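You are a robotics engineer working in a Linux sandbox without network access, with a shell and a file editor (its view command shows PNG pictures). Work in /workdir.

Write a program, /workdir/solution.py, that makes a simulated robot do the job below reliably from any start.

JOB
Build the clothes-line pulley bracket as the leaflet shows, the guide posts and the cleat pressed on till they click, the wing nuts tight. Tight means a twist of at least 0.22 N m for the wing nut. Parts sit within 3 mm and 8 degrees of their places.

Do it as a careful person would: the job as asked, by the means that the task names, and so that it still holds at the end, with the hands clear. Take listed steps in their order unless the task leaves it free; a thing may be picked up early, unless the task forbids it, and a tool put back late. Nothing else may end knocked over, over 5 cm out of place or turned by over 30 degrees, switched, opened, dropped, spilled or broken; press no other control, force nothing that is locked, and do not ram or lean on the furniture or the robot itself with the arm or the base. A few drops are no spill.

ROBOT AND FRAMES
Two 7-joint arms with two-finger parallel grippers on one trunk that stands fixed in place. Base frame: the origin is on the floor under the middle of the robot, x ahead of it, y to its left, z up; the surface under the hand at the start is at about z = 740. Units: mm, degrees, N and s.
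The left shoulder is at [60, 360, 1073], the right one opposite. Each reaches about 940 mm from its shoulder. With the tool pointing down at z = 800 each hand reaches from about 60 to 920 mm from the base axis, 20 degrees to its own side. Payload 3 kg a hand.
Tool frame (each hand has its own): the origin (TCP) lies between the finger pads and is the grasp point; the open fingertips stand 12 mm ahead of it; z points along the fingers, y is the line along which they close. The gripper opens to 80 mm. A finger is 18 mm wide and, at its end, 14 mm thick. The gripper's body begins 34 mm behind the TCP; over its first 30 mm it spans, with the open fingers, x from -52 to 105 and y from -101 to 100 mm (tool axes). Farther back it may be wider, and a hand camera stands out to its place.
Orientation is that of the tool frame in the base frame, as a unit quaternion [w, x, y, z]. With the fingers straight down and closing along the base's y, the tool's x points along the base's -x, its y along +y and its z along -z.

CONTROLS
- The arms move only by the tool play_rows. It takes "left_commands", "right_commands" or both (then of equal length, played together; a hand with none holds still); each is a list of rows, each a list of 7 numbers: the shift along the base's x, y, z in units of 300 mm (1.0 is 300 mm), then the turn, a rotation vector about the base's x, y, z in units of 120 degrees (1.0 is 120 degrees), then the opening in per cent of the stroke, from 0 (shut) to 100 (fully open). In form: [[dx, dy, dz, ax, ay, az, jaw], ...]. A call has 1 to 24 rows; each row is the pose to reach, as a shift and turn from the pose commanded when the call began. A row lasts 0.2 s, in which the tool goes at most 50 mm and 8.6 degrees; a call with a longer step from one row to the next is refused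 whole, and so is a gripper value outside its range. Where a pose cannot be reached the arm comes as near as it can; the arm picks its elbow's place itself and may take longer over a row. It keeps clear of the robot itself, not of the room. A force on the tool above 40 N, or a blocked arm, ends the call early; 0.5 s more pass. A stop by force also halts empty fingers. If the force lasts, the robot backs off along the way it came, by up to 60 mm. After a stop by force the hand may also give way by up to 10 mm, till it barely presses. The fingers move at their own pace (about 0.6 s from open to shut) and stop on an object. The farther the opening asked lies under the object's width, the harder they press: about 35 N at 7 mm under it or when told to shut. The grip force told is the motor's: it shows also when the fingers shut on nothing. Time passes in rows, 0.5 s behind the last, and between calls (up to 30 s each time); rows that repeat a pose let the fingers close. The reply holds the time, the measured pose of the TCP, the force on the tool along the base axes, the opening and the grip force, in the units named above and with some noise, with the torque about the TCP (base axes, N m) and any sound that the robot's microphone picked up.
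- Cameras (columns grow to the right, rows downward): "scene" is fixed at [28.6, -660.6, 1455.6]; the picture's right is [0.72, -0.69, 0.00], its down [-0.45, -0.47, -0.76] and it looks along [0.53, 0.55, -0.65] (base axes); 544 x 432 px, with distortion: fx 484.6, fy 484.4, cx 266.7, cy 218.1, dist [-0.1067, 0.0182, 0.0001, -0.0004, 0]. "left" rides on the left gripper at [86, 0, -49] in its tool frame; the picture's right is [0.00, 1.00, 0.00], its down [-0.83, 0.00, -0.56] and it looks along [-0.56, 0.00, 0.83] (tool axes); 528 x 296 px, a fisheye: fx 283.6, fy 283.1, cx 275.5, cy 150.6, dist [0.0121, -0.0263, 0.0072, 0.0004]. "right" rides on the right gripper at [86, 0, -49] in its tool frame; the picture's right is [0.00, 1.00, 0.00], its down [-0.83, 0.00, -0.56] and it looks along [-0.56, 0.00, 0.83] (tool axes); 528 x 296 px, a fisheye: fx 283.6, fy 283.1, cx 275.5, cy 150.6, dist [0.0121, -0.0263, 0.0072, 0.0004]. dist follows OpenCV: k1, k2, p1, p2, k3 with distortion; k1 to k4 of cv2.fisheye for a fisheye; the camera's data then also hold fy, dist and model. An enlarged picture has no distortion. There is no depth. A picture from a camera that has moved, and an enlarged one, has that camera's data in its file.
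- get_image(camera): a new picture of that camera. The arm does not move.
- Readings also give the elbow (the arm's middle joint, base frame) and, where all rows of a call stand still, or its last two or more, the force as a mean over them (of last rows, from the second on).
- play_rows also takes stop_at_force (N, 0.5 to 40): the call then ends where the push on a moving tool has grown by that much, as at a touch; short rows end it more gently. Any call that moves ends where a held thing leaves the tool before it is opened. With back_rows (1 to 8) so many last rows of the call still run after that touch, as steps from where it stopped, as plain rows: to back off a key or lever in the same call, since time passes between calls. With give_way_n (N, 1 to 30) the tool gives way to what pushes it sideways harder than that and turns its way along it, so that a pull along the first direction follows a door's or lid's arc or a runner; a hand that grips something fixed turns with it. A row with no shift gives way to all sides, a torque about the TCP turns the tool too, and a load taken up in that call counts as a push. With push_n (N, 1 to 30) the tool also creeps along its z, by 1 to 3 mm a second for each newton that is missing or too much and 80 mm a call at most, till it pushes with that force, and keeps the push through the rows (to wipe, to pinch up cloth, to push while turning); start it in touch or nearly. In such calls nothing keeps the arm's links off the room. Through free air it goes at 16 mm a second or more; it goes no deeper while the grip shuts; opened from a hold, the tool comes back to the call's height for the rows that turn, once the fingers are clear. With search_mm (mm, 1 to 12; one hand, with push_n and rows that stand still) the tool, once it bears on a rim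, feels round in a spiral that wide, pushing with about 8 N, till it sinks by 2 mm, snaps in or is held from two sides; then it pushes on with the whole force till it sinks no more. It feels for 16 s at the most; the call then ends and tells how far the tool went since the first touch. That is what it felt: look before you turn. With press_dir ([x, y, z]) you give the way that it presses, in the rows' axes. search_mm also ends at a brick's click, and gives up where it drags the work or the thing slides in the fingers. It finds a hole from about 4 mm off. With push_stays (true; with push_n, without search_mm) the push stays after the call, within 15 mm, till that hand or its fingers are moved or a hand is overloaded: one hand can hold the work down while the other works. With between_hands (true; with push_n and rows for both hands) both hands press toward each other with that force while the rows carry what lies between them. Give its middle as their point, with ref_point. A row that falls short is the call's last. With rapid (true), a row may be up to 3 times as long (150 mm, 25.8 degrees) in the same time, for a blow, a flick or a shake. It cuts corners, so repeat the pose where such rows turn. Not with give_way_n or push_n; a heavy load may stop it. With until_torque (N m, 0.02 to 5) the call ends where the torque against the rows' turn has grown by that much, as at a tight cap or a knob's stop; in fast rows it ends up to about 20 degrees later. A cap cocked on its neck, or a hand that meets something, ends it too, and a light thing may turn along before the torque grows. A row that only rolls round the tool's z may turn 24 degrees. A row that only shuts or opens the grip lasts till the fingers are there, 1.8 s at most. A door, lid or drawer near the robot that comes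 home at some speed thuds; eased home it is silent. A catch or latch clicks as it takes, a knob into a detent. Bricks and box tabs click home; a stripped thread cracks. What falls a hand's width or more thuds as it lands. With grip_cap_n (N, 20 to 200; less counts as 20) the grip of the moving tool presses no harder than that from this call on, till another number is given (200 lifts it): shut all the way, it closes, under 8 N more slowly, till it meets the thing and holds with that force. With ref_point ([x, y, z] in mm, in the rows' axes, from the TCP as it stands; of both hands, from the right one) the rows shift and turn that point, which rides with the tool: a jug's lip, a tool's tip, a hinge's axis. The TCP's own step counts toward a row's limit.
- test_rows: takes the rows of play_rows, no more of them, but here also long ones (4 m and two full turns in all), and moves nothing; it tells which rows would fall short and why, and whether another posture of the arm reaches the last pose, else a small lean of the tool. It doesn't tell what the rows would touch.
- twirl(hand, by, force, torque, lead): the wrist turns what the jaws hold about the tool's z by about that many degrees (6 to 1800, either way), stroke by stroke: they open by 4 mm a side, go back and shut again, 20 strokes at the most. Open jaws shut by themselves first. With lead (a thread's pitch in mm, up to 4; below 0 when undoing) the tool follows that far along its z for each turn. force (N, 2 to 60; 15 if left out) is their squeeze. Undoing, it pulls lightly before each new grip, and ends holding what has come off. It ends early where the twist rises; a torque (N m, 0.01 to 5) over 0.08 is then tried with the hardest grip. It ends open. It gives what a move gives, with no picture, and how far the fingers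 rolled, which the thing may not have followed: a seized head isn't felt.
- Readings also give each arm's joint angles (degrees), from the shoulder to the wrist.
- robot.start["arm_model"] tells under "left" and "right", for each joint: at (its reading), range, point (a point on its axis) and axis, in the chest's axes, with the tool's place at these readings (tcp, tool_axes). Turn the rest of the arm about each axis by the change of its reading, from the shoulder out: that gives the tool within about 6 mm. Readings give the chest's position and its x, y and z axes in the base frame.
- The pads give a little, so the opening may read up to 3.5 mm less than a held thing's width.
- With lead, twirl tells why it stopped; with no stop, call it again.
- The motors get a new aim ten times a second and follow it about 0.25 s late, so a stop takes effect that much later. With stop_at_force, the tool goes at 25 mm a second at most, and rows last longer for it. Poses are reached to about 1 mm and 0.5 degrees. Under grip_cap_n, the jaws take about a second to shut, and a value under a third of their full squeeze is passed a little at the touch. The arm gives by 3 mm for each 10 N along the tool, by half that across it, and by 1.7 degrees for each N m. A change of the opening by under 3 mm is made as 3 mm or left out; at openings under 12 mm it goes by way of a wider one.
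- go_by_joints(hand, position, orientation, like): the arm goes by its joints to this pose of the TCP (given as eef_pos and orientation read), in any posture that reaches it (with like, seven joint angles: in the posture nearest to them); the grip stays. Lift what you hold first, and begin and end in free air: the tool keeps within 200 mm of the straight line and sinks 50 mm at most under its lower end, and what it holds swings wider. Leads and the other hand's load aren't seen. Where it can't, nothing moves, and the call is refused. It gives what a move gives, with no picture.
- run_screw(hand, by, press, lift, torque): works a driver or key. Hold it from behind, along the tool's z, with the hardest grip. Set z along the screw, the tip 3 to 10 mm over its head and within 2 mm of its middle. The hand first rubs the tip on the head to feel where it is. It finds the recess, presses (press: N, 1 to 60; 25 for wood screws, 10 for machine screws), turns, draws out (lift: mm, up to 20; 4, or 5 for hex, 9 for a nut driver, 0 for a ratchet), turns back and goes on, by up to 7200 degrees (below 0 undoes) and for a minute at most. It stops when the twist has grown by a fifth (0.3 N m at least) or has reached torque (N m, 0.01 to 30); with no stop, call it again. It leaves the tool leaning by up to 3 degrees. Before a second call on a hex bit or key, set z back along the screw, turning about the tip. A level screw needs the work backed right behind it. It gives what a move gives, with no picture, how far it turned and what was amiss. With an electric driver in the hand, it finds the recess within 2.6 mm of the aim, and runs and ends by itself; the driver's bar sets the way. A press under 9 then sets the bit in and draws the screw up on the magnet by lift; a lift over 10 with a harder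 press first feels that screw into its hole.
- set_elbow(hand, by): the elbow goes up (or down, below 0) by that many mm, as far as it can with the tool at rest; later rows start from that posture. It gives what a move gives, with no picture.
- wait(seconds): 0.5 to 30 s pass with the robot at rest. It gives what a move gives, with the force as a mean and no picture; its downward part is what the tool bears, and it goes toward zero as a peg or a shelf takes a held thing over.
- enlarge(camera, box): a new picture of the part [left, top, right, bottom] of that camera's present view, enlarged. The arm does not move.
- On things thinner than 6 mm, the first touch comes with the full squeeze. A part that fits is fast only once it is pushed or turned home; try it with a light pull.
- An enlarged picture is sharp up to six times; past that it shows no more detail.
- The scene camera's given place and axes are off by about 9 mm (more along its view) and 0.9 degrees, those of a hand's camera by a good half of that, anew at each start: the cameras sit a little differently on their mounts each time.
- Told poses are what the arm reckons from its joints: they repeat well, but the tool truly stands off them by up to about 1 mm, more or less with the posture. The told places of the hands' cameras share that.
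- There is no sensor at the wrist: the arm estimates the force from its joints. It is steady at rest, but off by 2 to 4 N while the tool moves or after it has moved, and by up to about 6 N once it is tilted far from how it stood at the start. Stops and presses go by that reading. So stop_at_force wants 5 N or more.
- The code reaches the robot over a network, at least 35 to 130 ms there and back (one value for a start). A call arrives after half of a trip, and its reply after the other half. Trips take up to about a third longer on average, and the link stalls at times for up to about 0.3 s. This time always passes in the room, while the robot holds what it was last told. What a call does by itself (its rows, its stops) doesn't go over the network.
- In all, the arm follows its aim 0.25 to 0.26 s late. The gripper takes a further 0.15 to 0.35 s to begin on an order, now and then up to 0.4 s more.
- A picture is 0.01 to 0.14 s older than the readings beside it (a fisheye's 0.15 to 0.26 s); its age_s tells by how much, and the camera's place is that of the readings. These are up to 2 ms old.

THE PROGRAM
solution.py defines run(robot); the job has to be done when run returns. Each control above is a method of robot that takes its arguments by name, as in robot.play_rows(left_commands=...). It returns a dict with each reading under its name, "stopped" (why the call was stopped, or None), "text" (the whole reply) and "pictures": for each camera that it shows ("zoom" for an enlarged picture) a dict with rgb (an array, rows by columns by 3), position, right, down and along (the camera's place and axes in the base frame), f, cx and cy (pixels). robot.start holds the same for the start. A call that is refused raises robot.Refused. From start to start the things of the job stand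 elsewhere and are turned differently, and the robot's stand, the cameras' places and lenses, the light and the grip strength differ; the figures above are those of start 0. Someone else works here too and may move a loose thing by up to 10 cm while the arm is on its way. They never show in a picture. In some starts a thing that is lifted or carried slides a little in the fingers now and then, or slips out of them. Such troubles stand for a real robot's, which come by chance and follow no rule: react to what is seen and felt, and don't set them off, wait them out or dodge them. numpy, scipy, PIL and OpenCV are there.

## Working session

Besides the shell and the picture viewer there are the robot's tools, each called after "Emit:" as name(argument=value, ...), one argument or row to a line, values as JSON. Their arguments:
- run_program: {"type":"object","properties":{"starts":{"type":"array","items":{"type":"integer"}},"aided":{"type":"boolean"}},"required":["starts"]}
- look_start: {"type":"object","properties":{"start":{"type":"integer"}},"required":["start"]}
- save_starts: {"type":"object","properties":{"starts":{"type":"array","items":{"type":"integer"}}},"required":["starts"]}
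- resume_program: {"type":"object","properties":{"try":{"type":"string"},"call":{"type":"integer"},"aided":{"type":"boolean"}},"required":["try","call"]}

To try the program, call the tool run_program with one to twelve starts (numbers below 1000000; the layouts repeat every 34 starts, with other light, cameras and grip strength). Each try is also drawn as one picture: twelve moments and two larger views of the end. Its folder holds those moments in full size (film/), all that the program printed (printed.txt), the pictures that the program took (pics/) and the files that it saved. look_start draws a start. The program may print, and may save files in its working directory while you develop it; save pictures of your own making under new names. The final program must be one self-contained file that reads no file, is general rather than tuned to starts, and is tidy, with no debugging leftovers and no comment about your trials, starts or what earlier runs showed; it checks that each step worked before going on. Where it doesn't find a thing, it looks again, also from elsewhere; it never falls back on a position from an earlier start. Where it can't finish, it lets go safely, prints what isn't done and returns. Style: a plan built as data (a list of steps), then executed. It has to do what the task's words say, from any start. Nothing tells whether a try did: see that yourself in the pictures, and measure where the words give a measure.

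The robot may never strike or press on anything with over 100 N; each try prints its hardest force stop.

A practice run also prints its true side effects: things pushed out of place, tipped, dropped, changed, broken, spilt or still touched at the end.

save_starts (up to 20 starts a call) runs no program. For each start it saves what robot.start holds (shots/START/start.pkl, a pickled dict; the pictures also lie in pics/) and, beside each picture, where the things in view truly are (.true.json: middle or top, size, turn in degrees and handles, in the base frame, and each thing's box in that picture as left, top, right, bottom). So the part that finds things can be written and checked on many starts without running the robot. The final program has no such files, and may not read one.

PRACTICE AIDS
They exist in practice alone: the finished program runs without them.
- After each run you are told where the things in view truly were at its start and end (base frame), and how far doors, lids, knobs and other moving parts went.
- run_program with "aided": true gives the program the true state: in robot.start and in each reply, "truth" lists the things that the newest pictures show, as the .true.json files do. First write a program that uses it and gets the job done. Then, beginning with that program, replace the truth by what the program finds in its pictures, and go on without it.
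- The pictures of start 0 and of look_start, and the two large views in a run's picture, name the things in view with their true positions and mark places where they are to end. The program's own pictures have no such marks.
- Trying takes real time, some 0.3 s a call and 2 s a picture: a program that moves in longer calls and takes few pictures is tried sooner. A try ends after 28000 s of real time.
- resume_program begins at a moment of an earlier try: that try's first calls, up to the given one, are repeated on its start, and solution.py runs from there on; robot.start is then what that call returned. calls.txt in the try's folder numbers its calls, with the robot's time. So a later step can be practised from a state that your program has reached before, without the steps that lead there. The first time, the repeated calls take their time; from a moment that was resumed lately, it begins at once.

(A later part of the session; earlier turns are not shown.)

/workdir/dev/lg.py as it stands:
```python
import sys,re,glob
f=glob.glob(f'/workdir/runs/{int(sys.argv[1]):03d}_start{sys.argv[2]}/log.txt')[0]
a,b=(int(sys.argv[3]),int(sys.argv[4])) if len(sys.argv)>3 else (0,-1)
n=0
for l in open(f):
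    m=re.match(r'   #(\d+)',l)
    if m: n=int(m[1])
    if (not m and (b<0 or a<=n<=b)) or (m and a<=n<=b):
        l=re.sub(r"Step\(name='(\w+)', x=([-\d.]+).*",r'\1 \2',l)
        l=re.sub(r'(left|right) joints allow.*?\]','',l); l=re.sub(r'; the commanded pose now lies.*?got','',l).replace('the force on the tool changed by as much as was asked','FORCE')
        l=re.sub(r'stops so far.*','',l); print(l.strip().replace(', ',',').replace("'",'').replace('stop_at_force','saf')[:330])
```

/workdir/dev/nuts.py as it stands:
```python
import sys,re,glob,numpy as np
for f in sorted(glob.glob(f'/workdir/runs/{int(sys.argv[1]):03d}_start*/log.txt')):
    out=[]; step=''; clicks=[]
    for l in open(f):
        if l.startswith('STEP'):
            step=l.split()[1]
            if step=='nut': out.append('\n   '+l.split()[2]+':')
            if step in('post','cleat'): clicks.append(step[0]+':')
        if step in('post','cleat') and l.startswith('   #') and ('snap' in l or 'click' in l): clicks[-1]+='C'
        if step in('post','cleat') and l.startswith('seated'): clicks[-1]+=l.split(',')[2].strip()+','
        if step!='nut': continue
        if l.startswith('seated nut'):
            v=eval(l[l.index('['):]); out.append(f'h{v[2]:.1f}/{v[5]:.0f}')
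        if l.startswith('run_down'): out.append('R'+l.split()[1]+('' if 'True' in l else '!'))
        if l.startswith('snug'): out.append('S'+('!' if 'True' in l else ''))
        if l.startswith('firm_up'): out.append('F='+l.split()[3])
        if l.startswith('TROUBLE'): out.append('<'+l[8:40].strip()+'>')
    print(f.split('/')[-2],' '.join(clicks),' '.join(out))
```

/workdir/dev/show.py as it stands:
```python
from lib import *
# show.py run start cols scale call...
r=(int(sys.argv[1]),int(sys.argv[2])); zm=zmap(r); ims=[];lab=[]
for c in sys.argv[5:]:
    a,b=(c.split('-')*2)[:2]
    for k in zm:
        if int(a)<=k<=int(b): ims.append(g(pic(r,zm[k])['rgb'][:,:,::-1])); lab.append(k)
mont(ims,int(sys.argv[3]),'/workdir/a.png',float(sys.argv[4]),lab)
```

Emit:
run_program(
  starts=[122,124,125,127,128,129,132,133,135,115,108,118],
)

```text
start 122: the program ran to its end; ended at 2178 s after 1556 calls; force stops 0; side effects: none; picture: runs/029_start122/film.png
truly, at the start (base frame, mm): pulley bracket arm middle [452.0, 17.0, 771.0], turned 93.0 degrees; keeper bar middle [616.0, 26.0, 758.0], turned -103.0 degrees; flanged bush middle [853.0, -310.0, 751.0], turned -50.0 degrees; line pulley middle [652.0, 367.0, 748.0], turned -105.0 degrees; flanged bush middle [658.0, -308.0, 751.0], turned 163.0 degrees; line pulley middle [395.0, 355.0, 748.0], turned -79.0 degrees; flanged bush middle [688.0, -259.0, 751.0], turned 101.0 degrees; line pulley middle [574.0, 273.0, 748.0], turned 99.0 degrees; flanged bush middle [889.0, -229.0, 751.0], turned -163.0 degrees; line pulley middle [722.0, 239.0, 748.0], turned 96.0 degrees; wing nut middle [714.0, -355.0, 748.0], turned -94.0 degrees; wing nut middle [767.0, -210.0, 748.0], turned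 23.0 degrees; wing nut middle [715.0, 90.0, 748.0], turned 57.0 degrees; wing nut middle [618.0, -163.0, 748.0], turned -63.0 degrees; guide post middle [626.0, 210.0, 747.0], turned 46.0 degrees; guide post middle [671.0, 478.0, 747.0], turned -87.0 degrees
truly, at the end (base frame, mm): pulley bracket arm middle [455.0, 14.0, 771.0], turned 94.0 degrees; keeper bar middle [456.0, 16.0, 786.0], turned -86.0 degrees; flanged bush middle [447.0, 135.0, 771.0], turned 25.0 degrees; line pulley middle [447.0, 135.0, 771.0], turned -179.0 degrees; flanged bush middle [458.0, -25.0, 771.0], turned -137.0 degrees; line pulley middle [452.0, 55.0, 771.0], turned -63.0 degrees; flanged bush middle [464.0, -104.0, 771.0], turned 148.0 degrees; line pulley middle [464.0, -104.0, 771.0], turned 40.0 degrees; line pulley middle [458.0, -25.0, 771.0], turned 39.0 degrees; wing nut middle [446.0, 135.0, 800.0], turned -121.0 degrees; wing nut middle [452.0, 55.0, 800.0], turned -126.0 degrees; wing nut middle [458.0, -25.0, 800.0], turned -114.0 degrees; wing nut middle [464.0, -104.0, 800.0], turned 50.0 degrees; guide post middle [461.0, -64.0, 771.0], turned -119.0 degrees; guide post middle [449.0, 95.0, 771.0], turned -150.0 degrees; guide post middle [455.0, 15.0, 771.0], turned 167.0 degrees
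bush at 40 mm: the fingers did not get the bush
The pulley bracket is built.
1556 2178.1

start 124: the program ran to its end; ended at 714 s after 546 calls; force stops 0; side effects: line keeper is still touched; picture: runs/029_start124/film.png
truly, at the start (base frame, mm): pulley bracket arm middle [594.0, 119.0, 771.0], turned -89.0 degrees; keeper bar middle [699.0, 78.0, 758.0], turned -93.0 degrees; flanged bush middle [766.0, 47.0, 751.0], turned 142.0 degrees; line pulley middle [741.0, 530.0, 748.0], turned -65.0 degrees; flanged bush middle [435.0, -191.0, 751.0], turned 54.0 degrees; line pulley middle [486.0, 326.0, 748.0], turned -58.0 degrees; flanged bush middle [488.0, 58.0, 751.0], turned -23.0 degrees; line pulley middle [715.0, 338.0, 748.0], turned -135.0 degrees; flanged bush middle [673.0, -182.0, 751.0], turned -1.0 degrees; line pulley middle [710.0, 439.0, 748.0], turned -132.0 degrees; wing nut middle [781.0, -208.0, 748.0], turned -69.0 degrees; wing nut middle [452.0, -118.0, 748.0], turned 91.0 degrees; wing nut middle [697.0, -113.0, 748.0], turned -55.0 degrees; wing nut middle [633.0, -277.0, 748.0], turned 141.0 degrees; guide post middle [929.0, 415.0, 747.0], turned -41.0 degrees; guide post middle [542.0, 483.0, 747.0], turned -15.0 degrees
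truly, at the end (base frame, mm): pulley bracket arm middle [595.0, 118.0, 771.0], turned -89.0 degrees; keeper bar middle [361.0, 519.0, 1072.0], turned 0.0 degrees; flanged bush middle [594.0, 157.0, 771.0], turned 130.0 degrees; line pulley middle [598.0, -3.0, 771.0], turned -154.0 degrees; flanged bush middle [598.0, -3.0, 771.0], turned 68.0 degrees; line pulley middle [593.0, 237.0, 771.0], turned -88.0 degrees; flanged bush middle [593.0, 237.0, 771.0], turned -45.0 degrees; line pulley middle [595.0, 156.0, 771.0], turned 165.0 degrees; flanged bush middle [596.0, 77.0, 771.0], turned 30.0 degrees; line pulley middle [597.0, 77.0, 771.0], turned 153.0 degrees; wing nut middle [781.0, -208.0, 748.0], turned -69.0 degrees; wing nut middle [452.0, -118.0, 748.0], turned 91.0 degrees; wing nut middle [697.0, -113.0, 748.0], turned -55.0 degrees; wing nut middle [633.0, -277.0, 748.0], turned 141.0 degrees; guide post middle [597.0, 37.0, 771.0], turned -135.0 degrees; guide post middle [594.0, 197.0, 771.0], turned 72.0 degrees
post at -80 mm: the post slipped out
bar at 0 mm: the bar sits badly in the fingers
bar at 0 mm: there is no room to set the bar down
bar at 0 mm: there is no room to set the bar down
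bar at 0 mm: there is no room to set the bar down
bar at 0 mm: there is no room to set the bar down
bar at 0 mm: there is no room to set the bar down
bar at 0 mm: there is no room to set the bar down
bar at 0 mm: there is no room to set the bar down
While clearing away: there is no room to set the bar down
While clearing away: there is no room to set the bar down
Not done: bar at 0 mm, nut at -120 mm, nut at -40 mm, nut at 40 mm, nut at 120 mm, cleat at 176 mm
546 714.4

start 125: the program ran to its end; ended at 1793 s after 1385 calls; force stops 1, the hardest at 44 N; side effects: none; picture: runs/029_start125/film.png
truly, at the start (base frame, mm): pulley bracket arm middle [603.0, 119.0, 771.0], turned -90.0 degrees; keeper bar middle [700.0, 100.0, 758.0], turned -90.0 degrees; flanged bush middle [475.0, 138.0, 751.0], turned -3.0 degrees; line pulley middle [804.0, 537.0, 748.0], turned -5.0 degrees; flanged bush middle [572.0, -123.0, 751.0], turned -74.0 degrees; line pulley middle [467.0, 441.0, 748.0], turned -28.0 degrees; flanged bush middle [768.0, 71.0, 751.0], turned -119.0 degrees; line pulley middle [773.0, 441.0, 748.0], turned 146.0 degrees; flanged bush middle [416.0, -116.0, 751.0], turned 79.0 degrees; line pulley middle [779.0, 188.0, 748.0], turned 75.0 degrees; wing nut middle [638.0, -181.0, 748.0], turned -41.0 degrees; wing nut middle [766.0, -178.0, 748.0], turned 39.0 degrees; wing nut middle [806.0, -318.0, 748.0], turned 34.0 degrees; wing nut middle [766.0, -55.0, 748.0], turned -19.0 degrees; guide post middle [760.0, 243.0, 747.0], turned -85.0 degrees; guide post middle [766.0, 121.0, 747.0], turned -47.0 degrees
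truly, at the end (base frame, mm): pulley bracket arm middle [609.0, 119.0, 771.0], turned -95.0 degrees; keeper bar middle [608.0, 117.0, 786.0], turned -95.0 degrees; flanged bush middle [619.0, 237.0, 771.0], turned -14.0 degrees; line pulley middle [598.0, -1.0, 771.0], turned -116.0 degrees; flanged bush middle [605.0, 78.0, 771.0], turned -64.0 degrees; line pulley middle [612.0, 158.0, 771.0], turned -122.0 degrees; flanged bush middle [612.0, 158.0, 771.0], turned -138.0 degrees; line pulley middle [606.0, 78.0, 771.0], turned 66.0 degrees; flanged bush middle [598.0, -1.0, 771.0], turned 59.0 degrees; line pulley middle [619.0, 238.0, 771.0], turned 10.0 degrees; wing nut middle [612.0, 158.0, 800.0], turned 45.0 degrees; wing nut middle [605.0, 78.0, 800.0], turned 44.0 degrees; wing nut middle [598.0, -2.0, 800.0], turned 38.0 degrees; wing nut middle [620.0, 237.0, 800.0], turned 68.0 degrees; guide post middle [616.0, 198.0, 771.0], turned -167.0 degrees; guide post middle [609.0, 118.0, 771.0], turned -141.0 degrees
The pulley bracket is built.
1385 1792.6

start 127: the program ran to its end; ended at 2149 s after 1570 calls; force stops 2, the hardest at 42 N; side effects: none; picture: runs/029_start127/film.png
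truly, at the start (base frame, mm): pulley bracket arm middle [551.0, 22.0, 771.0], turned -92.0 degrees; keeper bar middle [670.0, -9.0, 758.0], turned -78.0 degrees; flanged bush middle [725.0, -249.0, 751.0], turned 34.0 degrees; line pulley middle [804.0, 345.0, 748.0], turned 150.0 degrees; flanged bush middle [446.0, -204.0, 751.0], turned 165.0 degrees; line pulley middle [658.0, 308.0, 748.0], turned -106.0 degrees; flanged bush middle [602.0, -282.0, 751.0], turned 125.0 degrees; line pulley middle [590.0, 413.0, 748.0], turned -178.0 degrees; flanged bush middle [825.0, -257.0, 751.0], turned -97.0 degrees; line pulley middle [835.0, 472.0, 748.0], turned 0.0 degrees; wing nut middle [674.0, -331.0, 748.0], turned 47.0 degrees; wing nut middle [868.0, -290.0, 748.0], turned 73.0 degrees; wing nut middle [557.0, -213.0, 748.0], turned 180.0 degrees; wing nut middle [753.0, 64.0, 748.0], turned 136.0 degrees; guide post middle [424.0, 167.0, 747.0], turned 141.0 degrees; guide post middle [870.0, 332.0, 747.0], turned 92.0 degrees
truly, at the end (base frame, mm): pulley bracket arm middle [550.0, 21.0, 771.0], turned -94.0 degrees; keeper bar middle [550.0, 20.0, 786.0], turned -94.0 degrees; flanged bush middle [542.0, -99.0, 771.0], turned 61.0 degrees; line pulley middle [548.0, -19.0, 771.0], turned 58.0 degrees; flanged bush middle [558.0, 140.0, 771.0], turned 175.0 degrees; line pulley middle [558.0, 140.0, 771.0], turned 162.0 degrees; flanged bush middle [547.0, -19.0, 771.0], turned 154.0 degrees; line pulley middle [553.0, 61.0, 771.0], turned 149.0 degrees; flanged bush middle [552.0, 60.0, 771.0], turned -15.0 degrees; line pulley middle [542.0, -99.0, 771.0], turned -91.0 degrees; wing nut middle [547.0, -20.0, 800.0], turned 65.0 degrees; wing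 nut middle [542.0, -100.0, 800.0], turned -144.0 degrees; wing nut middle [553.0, 60.0, 800.0], turned 173.0 degrees; wing nut middle [558.0, 140.0, 800.0], turned -108.0 degrees; guide post middle [550.0, 20.0, 771.0], turned -147.0 degrees; guide post middle [556.0, 100.0, 771.0], turned -49.0 degrees
post at -80 mm: the fingers did not get the post
nut at 40 mm: the fingers did not get the nut
nut at 40 mm: the fingers did not get the nut
The pulley bracket is built.
1570 2149.2

start 128: the program ran to its end; ended at 2042 s after 1522 calls; force stops 0; side effects: none; picture: runs/029_start128/film.png
truly, at the start (base frame, mm): pulley bracket arm middle [526.0, 116.0, 771.0], turned -85.0 degrees; keeper bar middle [639.0, 106.0, 758.0], turned -93.0 degrees; flanged bush middle [416.0, -59.0, 751.0], turned 161.0 degrees; line pulley middle [727.0, 130.0, 748.0], turned -126.0 degrees; flanged bush middle [693.0, -240.0, 751.0], turned -68.0 degrees; line pulley middle [605.0, 442.0, 748.0], turned -34.0 degrees; flanged bush middle [493.0, -191.0, 751.0], turned -10.0 degrees; line pulley middle [720.0, 289.0, 748.0], turned 161.0 degrees; flanged bush middle [753.0, -230.0, 751.0], turned -44.0 degrees; line pulley middle [779.0, 378.0, 748.0], turned 153.0 degrees; wing nut middle [562.0, -268.0, 748.0], turned -115.0 degrees; wing nut middle [555.0, -193.0, 748.0], turned 126.0 degrees; wing nut middle [718.0, -142.0, 748.0], turned 89.0 degrees; wing nut middle [817.0, -230.0, 748.0], turned -127.0 degrees; guide post middle [497.0, 380.0, 747.0], turned 80.0 degrees; guide post middle [455.0, 376.0, 747.0], turned -132.0 degrees
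truly, at the end (base frame, mm): pulley bracket arm middle [540.0, 115.0, 771.0], turned -89.0 degrees; keeper bar middle [540.0, 113.0, 786.0], turned -90.0 degrees; flanged bush middle [539.0, 234.0, 771.0], turned 170.0 degrees; line pulley middle [540.0, 154.0, 771.0], turned 174.0 degrees; flanged bush middle [542.0, -6.0, 771.0], turned -16.0 degrees; line pulley middle [541.0, 74.0, 771.0], turned -116.0 degrees; flanged bush middle [540.0, 154.0, 771.0], turned 30.0 degrees; line pulley middle [539.0, 234.0, 771.0], turned 83.0 degrees; flanged bush middle [541.0, 74.0, 771.0], turned -3.0 degrees; line pulley middle [542.0, -6.0, 771.0], turned 74.0 degrees; wing nut middle [541.0, 74.0, 800.0], turned 52.0 degrees; wing nut middle [540.0, 154.0, 800.0], turned -104.0 degrees; wing nut middle [539.0, 234.0, 800.0], turned 71.0 degrees; wing nut middle [542.0, -6.0, 800.0], turned 58.0 degrees; guide post middle [539.0, 194.0, 771.0], turned 86.0 degrees; guide post middle [540.0, 114.0, 771.0], turned 179.0 degrees
bush at 40 mm: the fingers did not get the bush
pulley at 40 mm: the pulley slipped out
The pulley bracket is built.
1522 2042.4

start 129: the program ran to its end; ended at 2287 s after 1795 calls; force stops 0; side effects: none; picture: runs/029_start129/film.png
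truly, at the start (base frame, mm): pulley bracket arm middle [445.0, 35.0, 771.0], turned 88.0 degrees; keeper bar middle [650.0, 0.0, 758.0], turned -90.0 degrees; flanged bush middle [540.0, -101.0, 751.0], turned -172.0 degrees; line pulley middle [541.0, 394.0, 748.0], turned 7.0 degrees; flanged bush middle [792.0, -242.0, 751.0], turned -94.0 degrees; line pulley middle [817.0, 306.0, 748.0], turned -67.0 degrees; flanged bush middle [600.0, -141.0, 751.0], turned 122.0 degrees; line pulley middle [781.0, 391.0, 748.0], turned -95.0 degrees; flanged bush middle [580.0, -276.0, 751.0], turned 25.0 degrees; line pulley middle [556.0, 269.0, 748.0], turned -39.0 degrees; wing nut middle [650.0, -238.0, 748.0], turned -29.0 degrees; wing nut middle [554.0, -220.0, 748.0], turned 167.0 degrees; wing nut middle [421.0, -271.0, 748.0], turned 91.0 degrees; wing nut middle [726.0, -289.0, 748.0], turned -85.0 degrees; guide post middle [585.0, 182.0, 747.0], turned -106.0 degrees; guide post middle [651.0, 392.0, 747.0], turned -153.0 degrees
truly, at the end (base frame, mm): pulley bracket arm middle [449.0, 32.0, 771.0], turned 88.0 degrees; keeper bar middle [449.0, 32.0, 786.0], turned -92.0 degrees; flanged bush middle [445.0, -87.0, 771.0], turned -166.0 degrees; line pulley middle [448.0, -8.0, 771.0], turned -63.0 degrees; flanged bush middle [453.0, 153.0, 771.0], turned 32.0 degrees; line pulley middle [450.0, 72.0, 771.0], turned -95.0 degrees; flanged bush middle [448.0, -8.0, 771.0], turned 138.0 degrees; line pulley middle [453.0, 153.0, 771.0], turned -172.0 degrees; flanged bush middle [450.0, 72.0, 771.0], turned 47.0 degrees; line pulley middle [445.0, -87.0, 771.0], turned -112.0 degrees; wing nut middle [450.0, 73.0, 800.0], turned 53.0 degrees; wing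 nut middle [445.0, -87.0, 800.0], turned 49.0 degrees; wing nut middle [447.0, -7.0, 800.0], turned 66.0 degrees; wing nut middle [453.0, 153.0, 800.0], turned 67.0 degrees; guide post middle [446.0, -47.0, 771.0], turned 71.0 degrees; guide post middle [451.0, 113.0, 771.0], turned -152.0 degrees
post at -80 mm: the fingers did not get the post
bar at 0 mm: the bar slipped out
nut at -40 mm: the fingers did not get the nut
cleat at 176 mm: the cleat slipped out
cleat at 176 mm: the fingers did not get the cleat
cleat at 176 mm: the fingers did not get the cleat
cleat at 176 mm: the fingers did not get the cleat
cleat at 176 mm: the fingers did not get the cleat
cleat at 176 mm: the fingers did not get the cleat
cleat at 176 mm: the fingers did not get the cleat
cleat at 176 mm: the fingers did not get the cleat
Not done: cleat at 176 mm
1795 2286.9

start 132: the program ran to its end; ended at 2006 s after 1501 calls; force stops 2, the hardest at 49 N; side effects: none; picture: runs/029_start132/film.png
truly, at the start (base frame, mm): pulley bracket arm middle [551.0, 149.0, 771.0], turned -88.0 degrees; keeper bar middle [650.0, 150.0, 758.0], turned -90.0 degrees; flanged bush middle [410.0, -33.0, 751.0], turned 34.0 degrees; line pulley middle [667.0, 365.0, 748.0], turned -145.0 degrees; flanged bush middle [708.0, -92.0, 751.0], turned -25.0 degrees; line pulley middle [454.0, 473.0, 748.0], turned -148.0 degrees; flanged bush middle [812.0, -130.0, 751.0], turned -21.0 degrees; line pulley middle [579.0, 444.0, 748.0], turned -28.0 degrees; flanged bush middle [765.0, -230.0, 751.0], turned -18.0 degrees; line pulley middle [531.0, 579.0, 748.0], turned -108.0 degrees; wing nut middle [447.0, 138.0, 748.0], turned -22.0 degrees; wing nut middle [713.0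, 223.0, 748.0], turned 139.0 degrees; wing nut middle [666.0, -143.0, 748.0], turned -7.0 degrees; wing nut middle [455.0, -254.0, 748.0], turned 145.0 degrees; guide post middle [736.0, 420.0, 747.0], turned 96.0 degrees; guide post middle [724.0, 297.0, 747.0], turned -75.0 degrees
truly, at the end (base frame, mm): pulley bracket arm middle [545.0, 150.0, 771.0], turned -89.0 degrees; keeper bar middle [545.0, 149.0, 786.0], turned -89.0 degrees; flanged bush middle [542.0, 269.0, 771.0], turned 32.0 degrees; line pulley middle [542.0, 269.0, 771.0], turned 154.0 degrees; flanged bush middle [544.0, 189.0, 771.0], turned -11.0 degrees; line pulley middle [545.0, 109.0, 771.0], turned 121.0 degrees; flanged bush middle [545.0, 109.0, 771.0], turned 24.0 degrees; line pulley middle [544.0, 189.0, 771.0], turned -134.0 degrees; flanged bush middle [548.0, 29.0, 771.0], turned 26.0 degrees; line pulley middle [548.0, 29.0, 771.0], turned 147.0 degrees; wing nut middle [542.0, 269.0, 800.0], turned 93.0 degrees; wing nut middle [544.0, 189.0, 800.0], turned -115.0 degrees; wing nut middle [546.0, 109.0, 800.0], turned 57.0 degrees; wing nut middle [547.0, 29.0, 800.0], turned -106.0 degrees; guide post middle [547.0, 69.0, 771.0], turned -53.0 degrees; guide post middle [545.0, 149.0, 771.0], turned -120.0 degrees
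The pulley bracket is built.
1501 2005.8

start 133: the program ran to its end; ended at 1894 s after 1391 calls; force stops 3, the hardest at 48 N; side effects: none; picture: runs/029_start133/film.png
truly, at the start (base frame, mm): pulley bracket arm middle [545.0, 1.0, 771.0], turned -90.0 degrees; keeper bar middle [654.0, -18.0, 758.0], turned -93.0 degrees; flanged bush middle [745.0, -48.0, 751.0], turned -27.0 degrees; line pulley middle [615.0, 324.0, 748.0], turned 19.0 degrees; flanged bush middle [421.0, -254.0, 751.0], turned -85.0 degrees; line pulley middle [501.0, 402.0, 748.0], turned -167.0 degrees; flanged bush middle [470.0, -246.0, 751.0], turned 137.0 degrees; line pulley middle [353.0, 234.0, 748.0], turned -172.0 degrees; flanged bush middle [876.0, -295.0, 751.0], turned -26.0 degrees; line pulley middle [722.0, 397.0, 748.0], turned 21.0 degrees; wing nut middle [867.0, -361.0, 748.0], turned 21.0 degrees; wing nut middle [556.0, -278.0, 748.0], turned 173.0 degrees; wing nut middle [627.0, -242.0, 748.0], turned -70.0 degrees; wing nut middle [440.0, -55.0, 748.0], turned 96.0 degrees; guide post middle [358.0, 165.0, 747.0], turned -144.0 degrees; guide post middle [489.0, 269.0, 747.0], turned 145.0 degrees
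truly, at the end (base frame, mm): pulley bracket arm middle [540.0, -2.0, 771.0], turned -90.0 degrees; keeper bar middle [540.0, -4.0, 786.0], turned -90.0 degrees; flanged bush middle [539.0, 117.0, 771.0], turned -11.0 degrees; line pulley middle [539.0, 116.0, 771.0], turned -54.0 degrees; flanged bush middle [540.0, -43.0, 771.0], turned -70.0 degrees; line pulley middle [541.0, -43.0, 771.0], turned 120.0 degrees; flanged bush middle [540.0, 37.0, 771.0], turned 167.0 degrees; line pulley middle [540.0, 37.0, 771.0], turned -153.0 degrees; flanged bush middle [541.0, -123.0, 771.0], turned 139.0 degrees; line pulley middle [541.0, -124.0, 771.0], turned -52.0 degrees; wing nut middle [541.0, -123.0, 800.0], turned 38.0 degrees; wing nut middle [541.0, -43.0, 800.0], turned 48.0 degrees; wing nut middle [540.0, 37.0, 800.0], turned 42.0 degrees; wing nut middle [539.0, 117.0, 800.0], turned -100.0 degrees; guide post middle [541.0, -83.0, 771.0], turned -45.0 degrees; guide post middle [540.0, 77.0, 771.0], turned -146.0 degrees
The pulley bracket is built.
1391 1893.8

start 135: the simulator could not run this start; take another

start 115: the program ran to its end; ended at 1981 s after 1498 calls; force stops 0; side effects: none; picture: runs/029_start115/film.png
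truly, at the start (base frame, mm): pulley bracket arm middle [545.0, -49.0, 771.0], turned -89.0 degrees; keeper bar middle [661.0, -49.0, 758.0], turned -100.0 degrees; flanged bush middle [379.0, -224.0, 751.0], turned -97.0 degrees; line pulley middle [661.0, 328.0, 748.0], turned -91.0 degrees; flanged bush middle [708.0, -404.0, 751.0], turned 122.0 degrees; line pulley middle [813.0, 371.0, 748.0], turned -175.0 degrees; flanged bush middle [757.0, -311.0, 751.0], turned -163.0 degrees; line pulley middle [622.0, 235.0, 748.0], turned 88.0 degrees; flanged bush middle [714.0, -339.0, 751.0], turned 107.0 degrees; line pulley middle [840.0, 261.0, 748.0], turned 167.0 degrees; wing nut middle [873.0, -316.0, 748.0], turned 26.0 degrees; wing nut middle [397.0, -21.0, 748.0], turned -102.0 degrees; wing nut middle [640.0, -251.0, 748.0], turned 77.0 degrees; wing nut middle [422.0, -270.0, 748.0], turned -18.0 degrees; guide post middle [516.0, 322.0, 747.0], turned 118.0 degrees; guide post middle [710.0, 269.0, 747.0], turned 122.0 degrees
truly, at the end (base frame, mm): pulley bracket arm middle [547.0, -60.0, 771.0], turned -91.0 degrees; keeper bar middle [546.0, -61.0, 786.0], turned -91.0 degrees; flanged bush middle [549.0, 59.0, 771.0], turned -87.0 degrees; line pulley middle [547.0, -21.0, 771.0], turned -167.0 degrees; flanged bush middle [546.0, -100.0, 771.0], turned 165.0 degrees; line pulley middle [546.0, -181.0, 771.0], turned 108.0 degrees; flanged bush middle [545.0, -181.0, 771.0], turned -151.0 degrees; line pulley middle [549.0, 59.0, 771.0], turned -2.0 degrees; flanged bush middle [547.0, -21.0, 771.0], turned 165.0 degrees; line pulley middle [547.0, -100.0, 771.0], turned 151.0 degrees; wing nut middle [545.0, -181.0, 800.0], turned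 -122.0 degrees; wing nut middle [549.0, 59.0, 800.0], turned -105.0 degrees; wing nut middle [548.0, -21.0, 800.0], turned 44.0 degrees; wing nut middle [546.0, -101.0, 800.0], turned 66.0 degrees; guide post middle [546.0, -141.0, 771.0], turned -152.0 degrees; guide post middle [547.0, -61.0, 771.0], turned -91.0 degrees
post at -80 mm: the fingers did not get the post
The pulley bracket is built.
1498 1980.7

start 108: the program ran to its end; ended at 2041 s after 1496 calls; force stops 0; side effects: none; picture: runs/029_start108/film.png
truly, at the start (base frame, mm): pulley bracket arm middle [448.0, 35.0, 771.0], turned -64.0 degrees; keeper bar middle [626.0, 44.0, 758.0], turned -89.0 degrees; flanged bush middle [657.0, -262.0, 751.0], turned 82.0 degrees; line pulley middle [726.0, 401.0, 748.0], turned -18.0 degrees; flanged bush middle [698.0, 56.0, 751.0], turned -127.0 degrees; line pulley middle [529.0, 300.0, 748.0], turned -139.0 degrees; flanged bush middle [695.0, -65.0, 751.0], turned 67.0 degrees; line pulley middle [634.0, 459.0, 748.0], turned 25.0 degrees; flanged bush middle [891.0, -147.0, 751.0], turned -85.0 degrees; line pulley middle [463.0, 469.0, 748.0], turned -155.0 degrees; wing nut middle [722.0, 148.0, 748.0], turned -94.0 degrees; wing nut middle [768.0, -279.0, 748.0], turned -3.0 degrees; wing nut middle [874.0, -249.0, 748.0], turned 5.0 degrees; wing nut middle [598.0, -261.0, 748.0], turned 39.0 degrees; guide post middle [607.0, 239.0, 747.0], turned 4.0 degrees; guide post middle [526.0, 430.0, 747.0], turned -159.0 degrees
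truly, at the end (base frame, mm): pulley bracket arm middle [457.0, 22.0, 771.0], turned -67.0 degrees; keeper bar middle [457.0, 21.0, 786.0], turned -67.0 degrees; flanged bush middle [473.0, -16.0, 771.0], turned 126.0 degrees; line pulley middle [473.0, -15.0, 771.0], turned -66.0 degrees; flanged bush middle [411.0, 132.0, 771.0], turned -130.0 degrees; line pulley middle [410.0, 132.0, 771.0], turned -172.0 degrees; flanged bush middle [442.0, 58.0, 771.0], turned 109.0 degrees; line pulley middle [505.0, -88.0, 771.0], turned -37.0 degrees; line pulley middle [441.0, 58.0, 771.0], turned 142.0 degrees; wing nut middle [411.0, 132.0, 800.0], turned -112.0 degrees; wing nut middle [473.0, -16.0, 800.0], turned 58.0 degrees; wing nut middle [505.0, -89.0, 800.0], turned 55.0 degrees; wing nut middle [442.0, 58.0, 800.0], turned -116.0 degrees; guide post middle [427.0, 95.0, 771.0], turned -63.0 degrees; guide post middle [489.0, -52.0, 771.0], turned -150.0 degrees; guide post middle [458.0, 21.0, 771.0], turned -154.0 degrees
pulley at -120 mm: the fingers did not get the pulley
The pulley bracket is built.
1496 2041.3

start 118: the program ran to its end; ended at 2013 s after 1435 calls; force stops 1, the hardest at 49 N; side effects: none; picture: runs/029_start118/film.png
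truly, at the start (base frame, mm): pulley bracket arm middle [555.0, 7.0, 771.0], turned -91.0 degrees; keeper bar middle [650.0, 0.0, 758.0], turned -90.0 degrees; flanged bush middle [418.0, -354.0, 751.0], turned -154.0 degrees; line pulley middle [757.0, 337.0, 748.0], turned 128.0 degrees; flanged bush middle [591.0, -385.0, 751.0], turned -40.0 degrees; line pulley middle [472.0, 417.0, 748.0], turned 155.0 degrees; flanged bush middle [709.0, -256.0, 751.0], turned 126.0 degrees; line pulley middle [892.0, 276.0, 748.0], turned 157.0 degrees; flanged bush middle [590.0, -323.0, 751.0], turned 80.0 degrees; line pulley middle [640.0, 315.0, 748.0], turned 66.0 degrees; wing nut middle [714.0, -195.0, 748.0], turned -124.0 degrees; wing nut middle [501.0, -289.0, 748.0], turned 138.0 degrees; wing nut middle [844.0, -384.0, 748.0], turned 73.0 degrees; wing nut middle [736.0, -58.0, 748.0], turned 124.0 degrees; guide post middle [687.0, 242.0, 747.0], turned 91.0 degrees; guide post middle [433.0, 217.0, 747.0], turned 23.0 degrees
truly, at the end (base frame, mm): pulley bracket arm middle [555.0, 10.0, 771.0], turned -93.0 degrees; keeper bar middle [554.0, 8.0, 786.0], turned -93.0 degrees; flanged bush middle [553.0, -32.0, 771.0], turned -111.0 degrees; line pulley middle [556.0, 48.0, 771.0], turned 50.0 degrees; flanged bush middle [549.0, -112.0, 771.0], turned -70.0 degrees; line pulley middle [553.0, -32.0, 771.0], turned 79.0 degrees; flanged bush middle [560.0, 128.0, 771.0], turned 153.0 degrees; line pulley middle [549.0, -112.0, 771.0], turned -54.0 degrees; flanged bush middle [556.0, 48.0, 771.0], turned 123.0 degrees; line pulley middle [560.0, 128.0, 771.0], turned -9.0 degrees; wing nut middle [557.0, 49.0, 801.0], turned 6.0 degrees; wing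 nut middle [553.0, -31.0, 800.0], turned 44.0 degrees; wing nut middle [549.0, -111.0, 800.0], turned 33.0 degrees; wing nut middle [561.0, 128.0, 800.0], turned 49.0 degrees; guide post middle [551.0, -71.0, 771.0], turned 153.0 degrees; guide post middle [559.0, 89.0, 771.0], turned -40.0 degrees
post at 80 mm: the fingers did not get the post
The pulley bracket is built.
1435 2013.4
```

```bash
cd /workdir/dev; python3 lg.py 29 124 515 546 | grep -v 'zoom\|wait' | cut -c1-170 | tail -32; python3 show.py 29 124 4 0.45 525-546; python3 nuts.py 29 | sed -E 's/h([0-9.-]+)\/[-0-9]+ R/\1 R/g; s/[0-9.]+ R[0-9] //g'
```

```text
#515 643.7 l play3  p=[597.7,-2.7,829.1] F=[0.6,0.3,-0.4] M=0.05 w=50.2 g=48.7
measure_bracket (595.9,117.1,740.0|yaw-88.9 lean0.3 to-14)
#518 646.6 l play2  p=[597.7,-2.7,826.3] F=[1.5,0.8,-1.2] M=0.08 w=50.2 g=49.3
in_hand pulley 0.78 [0.2,0.4,0.1,-0.0,1.2,0.0]
#521 651.4 l play21 {saf: 7} p=[598.4,-3.5,794.4] F=[-1.4,0.1,0.7] M=-0.11 w=50.2 g=48.9 stopped in row 15 (left hand): FORCE
#522 655.2 l play4 {push_n: 10,search_mm: 4} p=[597.5,-2.0,775.6] F=[0.9,-0.8,-0.6] M=-0.13 w=49.9 g=48.7 stopped in row 4 (left hand): it sank and bears again,or is held
insert foot above seat 0.3
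#523 656.4 l play1  p=[597.5,-2.0,775.6] F=[1.1,-0.7,-1.4] M=-0.12 w=67.0 g=0.1
#524 657.5 l play3  p=[598.0,-2.0,830.6] F=[0.0,-1.9,-0.8] M=-0.12 w=67.0 g=0.1
measure_bracket (596.2,117.2,740.0|yaw-89.1 lean0.3 to-14)
seated pulley 0.88 [0.4,-0.1,-0.2,0.0,0.0,0.0]
STEP bar 0 call 527 t 658.6
#528 660.8 l play2  p=[597.4,-2.0,890.0] F=[0.2,1.3,-2.3] M=-0.07 w=67.0 g=0.0
#529 663.0 l go_b  p=[698.1,78.0,889.8] F=[1.9,-1.7,-0.2] M=-0.03 w=67.0 g=0.1
measure bar True 0.90 (697.8,78.7,754.0|yaw86.6 lean0.0 to0)
#532 667.5 l go_b  p=[700.2,110.9,890.1] F=[2.7,-1.5,-1.7] M=-0.06 w=67.0 g=0.1
measure bar True 0.94 (699.2,78.0,754.0|yaw86.5 lean0.0 to0)
#535 669.9 l play1  p=[700.1,110.6,890.2] F=[2.5,-1.4,-1.7] M=-0.05 w=40.1 g=0.0
#536 671.2 l play4  p=[701.6,109.9,784.7] F=[0.5,-1.2,-2.1] M=0.01 w=40.1 g=0.0
#537 673.8 l play10 {saf: 7.0} p=[701.3,110.0,761.1] F=[0.5,-0.6,-1.5] M=-0.01 w=40.1 g=0.1
#538 675.1 l play1  p=[701.3,110.0,761.2] F=[0.7,-0.7,-0.9] M=-0.01 w=24.7 g=49.2
#539 676.5 l play3  p=[701.4,110.5,889.6] F=[2.2,-0.1,-3.0] M=0.01 w=24.7 g=49.3
pick left bar tilt 0 w=24.7
#540 678.0 l go_b  p=[596.0,117.0,889.8] F=[2.3,-1.0,-2.9] M=-0.11 w=24.7 g=49.4
in_hand bar 0.97 [-0.1,1.1,5.6,-0.0,4.5,0.2]
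#543 680.7 l play3  p=[541.5,116.4,890.4] F=[0.6,-0.7,-3.6] M=-0.06 w=24.7 g=48.8
measure_bracket (595.6,117.1,739.1|yaw-88.8 lean0.3 to-19)
TROUBLE 545 the bar sits badly in the fingers
#546 714.4 l go_b  p=[329.5,519.3,1080.3] F=[1.2,-1.2,-3.8] M=-0.06 w=24.7 g=49.1
029_start108 p:1.9,C0.8, p:C0.6, p:1.7,C0.8, c:1.5,C0.1, 
   -120.0: h0.8/127 S h0.2/111 S! h-0.1/160 F=0.39 h-0.1/135 
   -40.0: h1.0/114 S h0.4/109 S h-0.2/103 S! h-0.4/156 F=0.43 h-0.6/130 
   40.0: h0.9/110 S h0.2/104 S h-0.5/98 S! h-0.8/148 F=0.64 h-0.8/125 
   120.0: h1.2/108 S h0.5/102 S h-0.2/96 S! h-0.5/145 F=0.69 h-0.4/121
029_start115 p: p:1.7,C0.4, p:1.4,C0.2, p:1.8,C0.7, c:1.7,C0.8, 
   -120.0: h0.9/154 S h0.1/139 S! h-0.1/8 F=0.66 h-0.9/166 
   -40.0: h1.1/133 S! h0.4/159 F=0.64 h0.6/134 
   40.0: h1.0/144 S h0.3/124 S h-0.5/130 S! h-1.3/-2 F=0.72 h-0.7/157 
   120.0: h1.1/139 S h-0.0/123 S h-0.3/129 S! h-0.6/170 F=0.74 h-0.8/149
029_start118 p:1.7,C0.7, p:1.6,C0.5, p: p:1.6,C0.4, c:1.8,C0.4, 
   -120.0: h1.0/142 S h0.3/128 S! h0.3/166 F=0.55 h0.1/141 
   -40.0: h1.0/152 S! h1.3/126 F=0.32 h1.0/99 
   40.0: h1.6/132 S h0.6/116 S! h0.3/161 F=0.53 h0.4/136 
   120.0: h1.1/128 S! h0.7/144 F=0.67 h0.6/125
029_start122 p:1.9,C0.5, p:1.5,C0.4, p:1.6,C0.4, c:0.9,C-0.4, 
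   -120.0: h0.9/121 S h-0.0/106 S h-0.6/111 S! h-0.6/158 F=0.56 h-0.8/135 
   -40.0: h1.1/138 S! h0.4/-3 F=0.63 h0.6/151 
   40.0: h1.5/134 S h0.8/118 S h0.0/126 S h-0.7/121 S! h-0.8/166 F=0.62 h-0.9/140 
   120.0: h1.0/141 S h0.3/128 S h-0.6/126 S! h-0.4/171 F=0.47 h-0.8/145
029_start124 p: p:1.9,C0.7, p:1.5,C0.4, p:1.7,C0.4, 
029_start125 p:1.7,C0.5, p:1.7,C0.3, p:2.0,C0.5, c:2.6,C0.8, 
   -120.0: h0.9/171 S h0.3/154 S! h0.1/5 F=0.61 h0.3/162 
   -40.0: h1.2/138 S h0.5/124 S! h-0.1/162 F=0.50 h0.1/139 
   40.0: h1.4/133 S h0.6/116 S! h0.1/164 F=0.61 h0.4/139 
   120.0: h1.0/126 S! h0.4/156 F=0.48 h0.4/133
029_start127 p: p:1.5,C0.4, p:1.2,C0.3, p:1.4,C0.5, c:1.0,C-0.2, 
   -120.0: h1.2/161 S h0.9/148 S! h0.5/4 F=0.59 h0.2/165 
   -40.0: h1.2/140 S h0.3/128 S h-0.2/128 S! h0.3/110 F=0.66 h0.3/87 
   40.0: <1017 the fingers did not get the> 
   40.0: <1051 the fingers did not get the> 
   40.0: h1.1/154 S h0.1/138 S! h0.1/3 F=0.51 h0.0/158 
   120.0: h0.9/132 S! h0.3/155 F=0.61 h0.6/130
029_start128 p:1.8,C0.5, p:C0.3, p:1.3,C0.1, c:1.9,C0.6, 
   -120.0: h1.2/168 S h0.5/154 S! h0.1/-2 F=0.64 h-0.1/159 
   -40.0: h1.0/169 S h0.3/147 S! h0.1/7 F=0.60 h-0.0/164 
   40.0: h1.6/138 S h0.8/125 S! h0.4/164 F=0.62 h0.3/141 
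   120.0: h1.3/151 S h0.5/136 S h-0.2/134 S! h-0.3/-4 F=0.30 h-0.5/150 F=0.62 h0.7/146
029_start129 p: p:2.3,C0.7, p:1.5,C0.5, p:1.4,C0.4, c: c: c: c: c: c: c: c: 
   -120.0: h1.3/136 S h0.6/125 S h-0.0/120 S! h-0.4/166 F=0.50 h-0.5/140 
   -40.0: <853 the fingers did not get the> 
   -40.0: h1.1/155 S! h0.3/176 F=0.70 h0.7/157 
   40.0: 6.1 R5! h6.3/162 S h0.9/145 S h0.4/132 S h-0.3/130 S! h-0.6/169 F=0.65 h-0.8/144 
   120.0: h1.4/150 S h0.7/143 S h-0.0/143 S! h0.1/-6 F=0.67 h-0.2/159
029_start132 p:1.8,C0.2, p:1.3,C0.3, p:1.9,1.5,C0.7, c:1.5,C0.3, 
   -120.0: h1.4/-4 S h0.5/161 S! h0.1/26 F=0.54 h0.1/2 
   -40.0: h0.9/144 S h0.3/132 S! h0.1/-2 F=0.78 h-0.2/153 
   40.0: h1.0/138 S h0.4/123 S! h0.3/168 F=0.68 h0.1/145 
   120.0: h1.0/150 S h0.2/134 S! h0.2/3 F=0.65 h-0.1/163
029_start133 p:1.5,1.6,C0.6, p:1.5,C0.7, p:1.3,C0.0, c:1.8,C0.6, 
   -120.0: h0.0/161 S h-0.1/143 S! h-0.4/15 F=0.64 h-1.1/169 
   -40.0: h1.1/138 S! h0.4/157 F=0.55 h0.6/131 
   40.0: h1.2/130 S! h0.4/163 F=0.58 h0.7/137 
   120.0: h1.3/120 S! h0.5/150 F=0.68 h0.6/127
029_start135 p:1.7,C0.2, p:1.6,C0.3, p: p: p:1.6,C0.6, 
```

View /workdir/a.png

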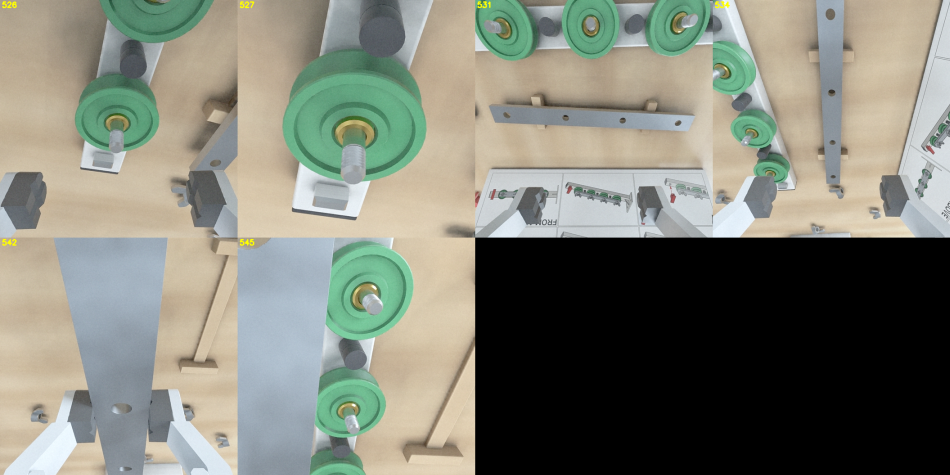

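```bash
cd /workdir; wc -l src/*; ls runs | tail -15; ls dev
```

```text
  168 src/10_geometry.py
  156 src/20_shapes.py
   35 src/25_plan.py
  205 src/30_vision.py
  251 src/35_finding.py
  168 src/40_arm.py
  294 src/50_world.py
  345 src/60_shop.py
  274 src/70_fitting.py
   27 src/80_run.py
 1923 total
028_start40
028_start62
028_start74
029_start108
029_start115
029_start118
029_start122
029_start124
029_start125
029_start127
029_start128
029_start129
029_start132
029_start133
029_start135
Q11.pkl
a.png
b.png
b1.py
b10.py
b1x.py
b2.py
b3.py
b4.py
b5.py
b6.py
b7.py
b8.py
b9.py
ba.py
ba2.py
ba3.py
base0.py
c1.py
c2.py
c3.py
cal0L.npy
cal11.pkl
cal8.pkl
drift.py
dry.py
e1.py
ed.py
ends.py
exp1.py
exp2.py
exp3.py
exp4.py
exp5.py
exp6.py
exp7.py
exp8.py
f1.py
f2.py
f3.py
k1.py
k2.py
kin0.py
leaf.png
lg.py
lib.py
lib0.py
log.py
m1.py
m2.py
meas.py
mk.sh
mont.py
nuts.py
o1.py
p1.py
pf.py
r11.py
res.py
scenes0.png
scenes1.png
scenes2.png
show.py
slips.py
st.py
t1.py
t2.py
t3.py
t4.py
trace.py
truth.py
```

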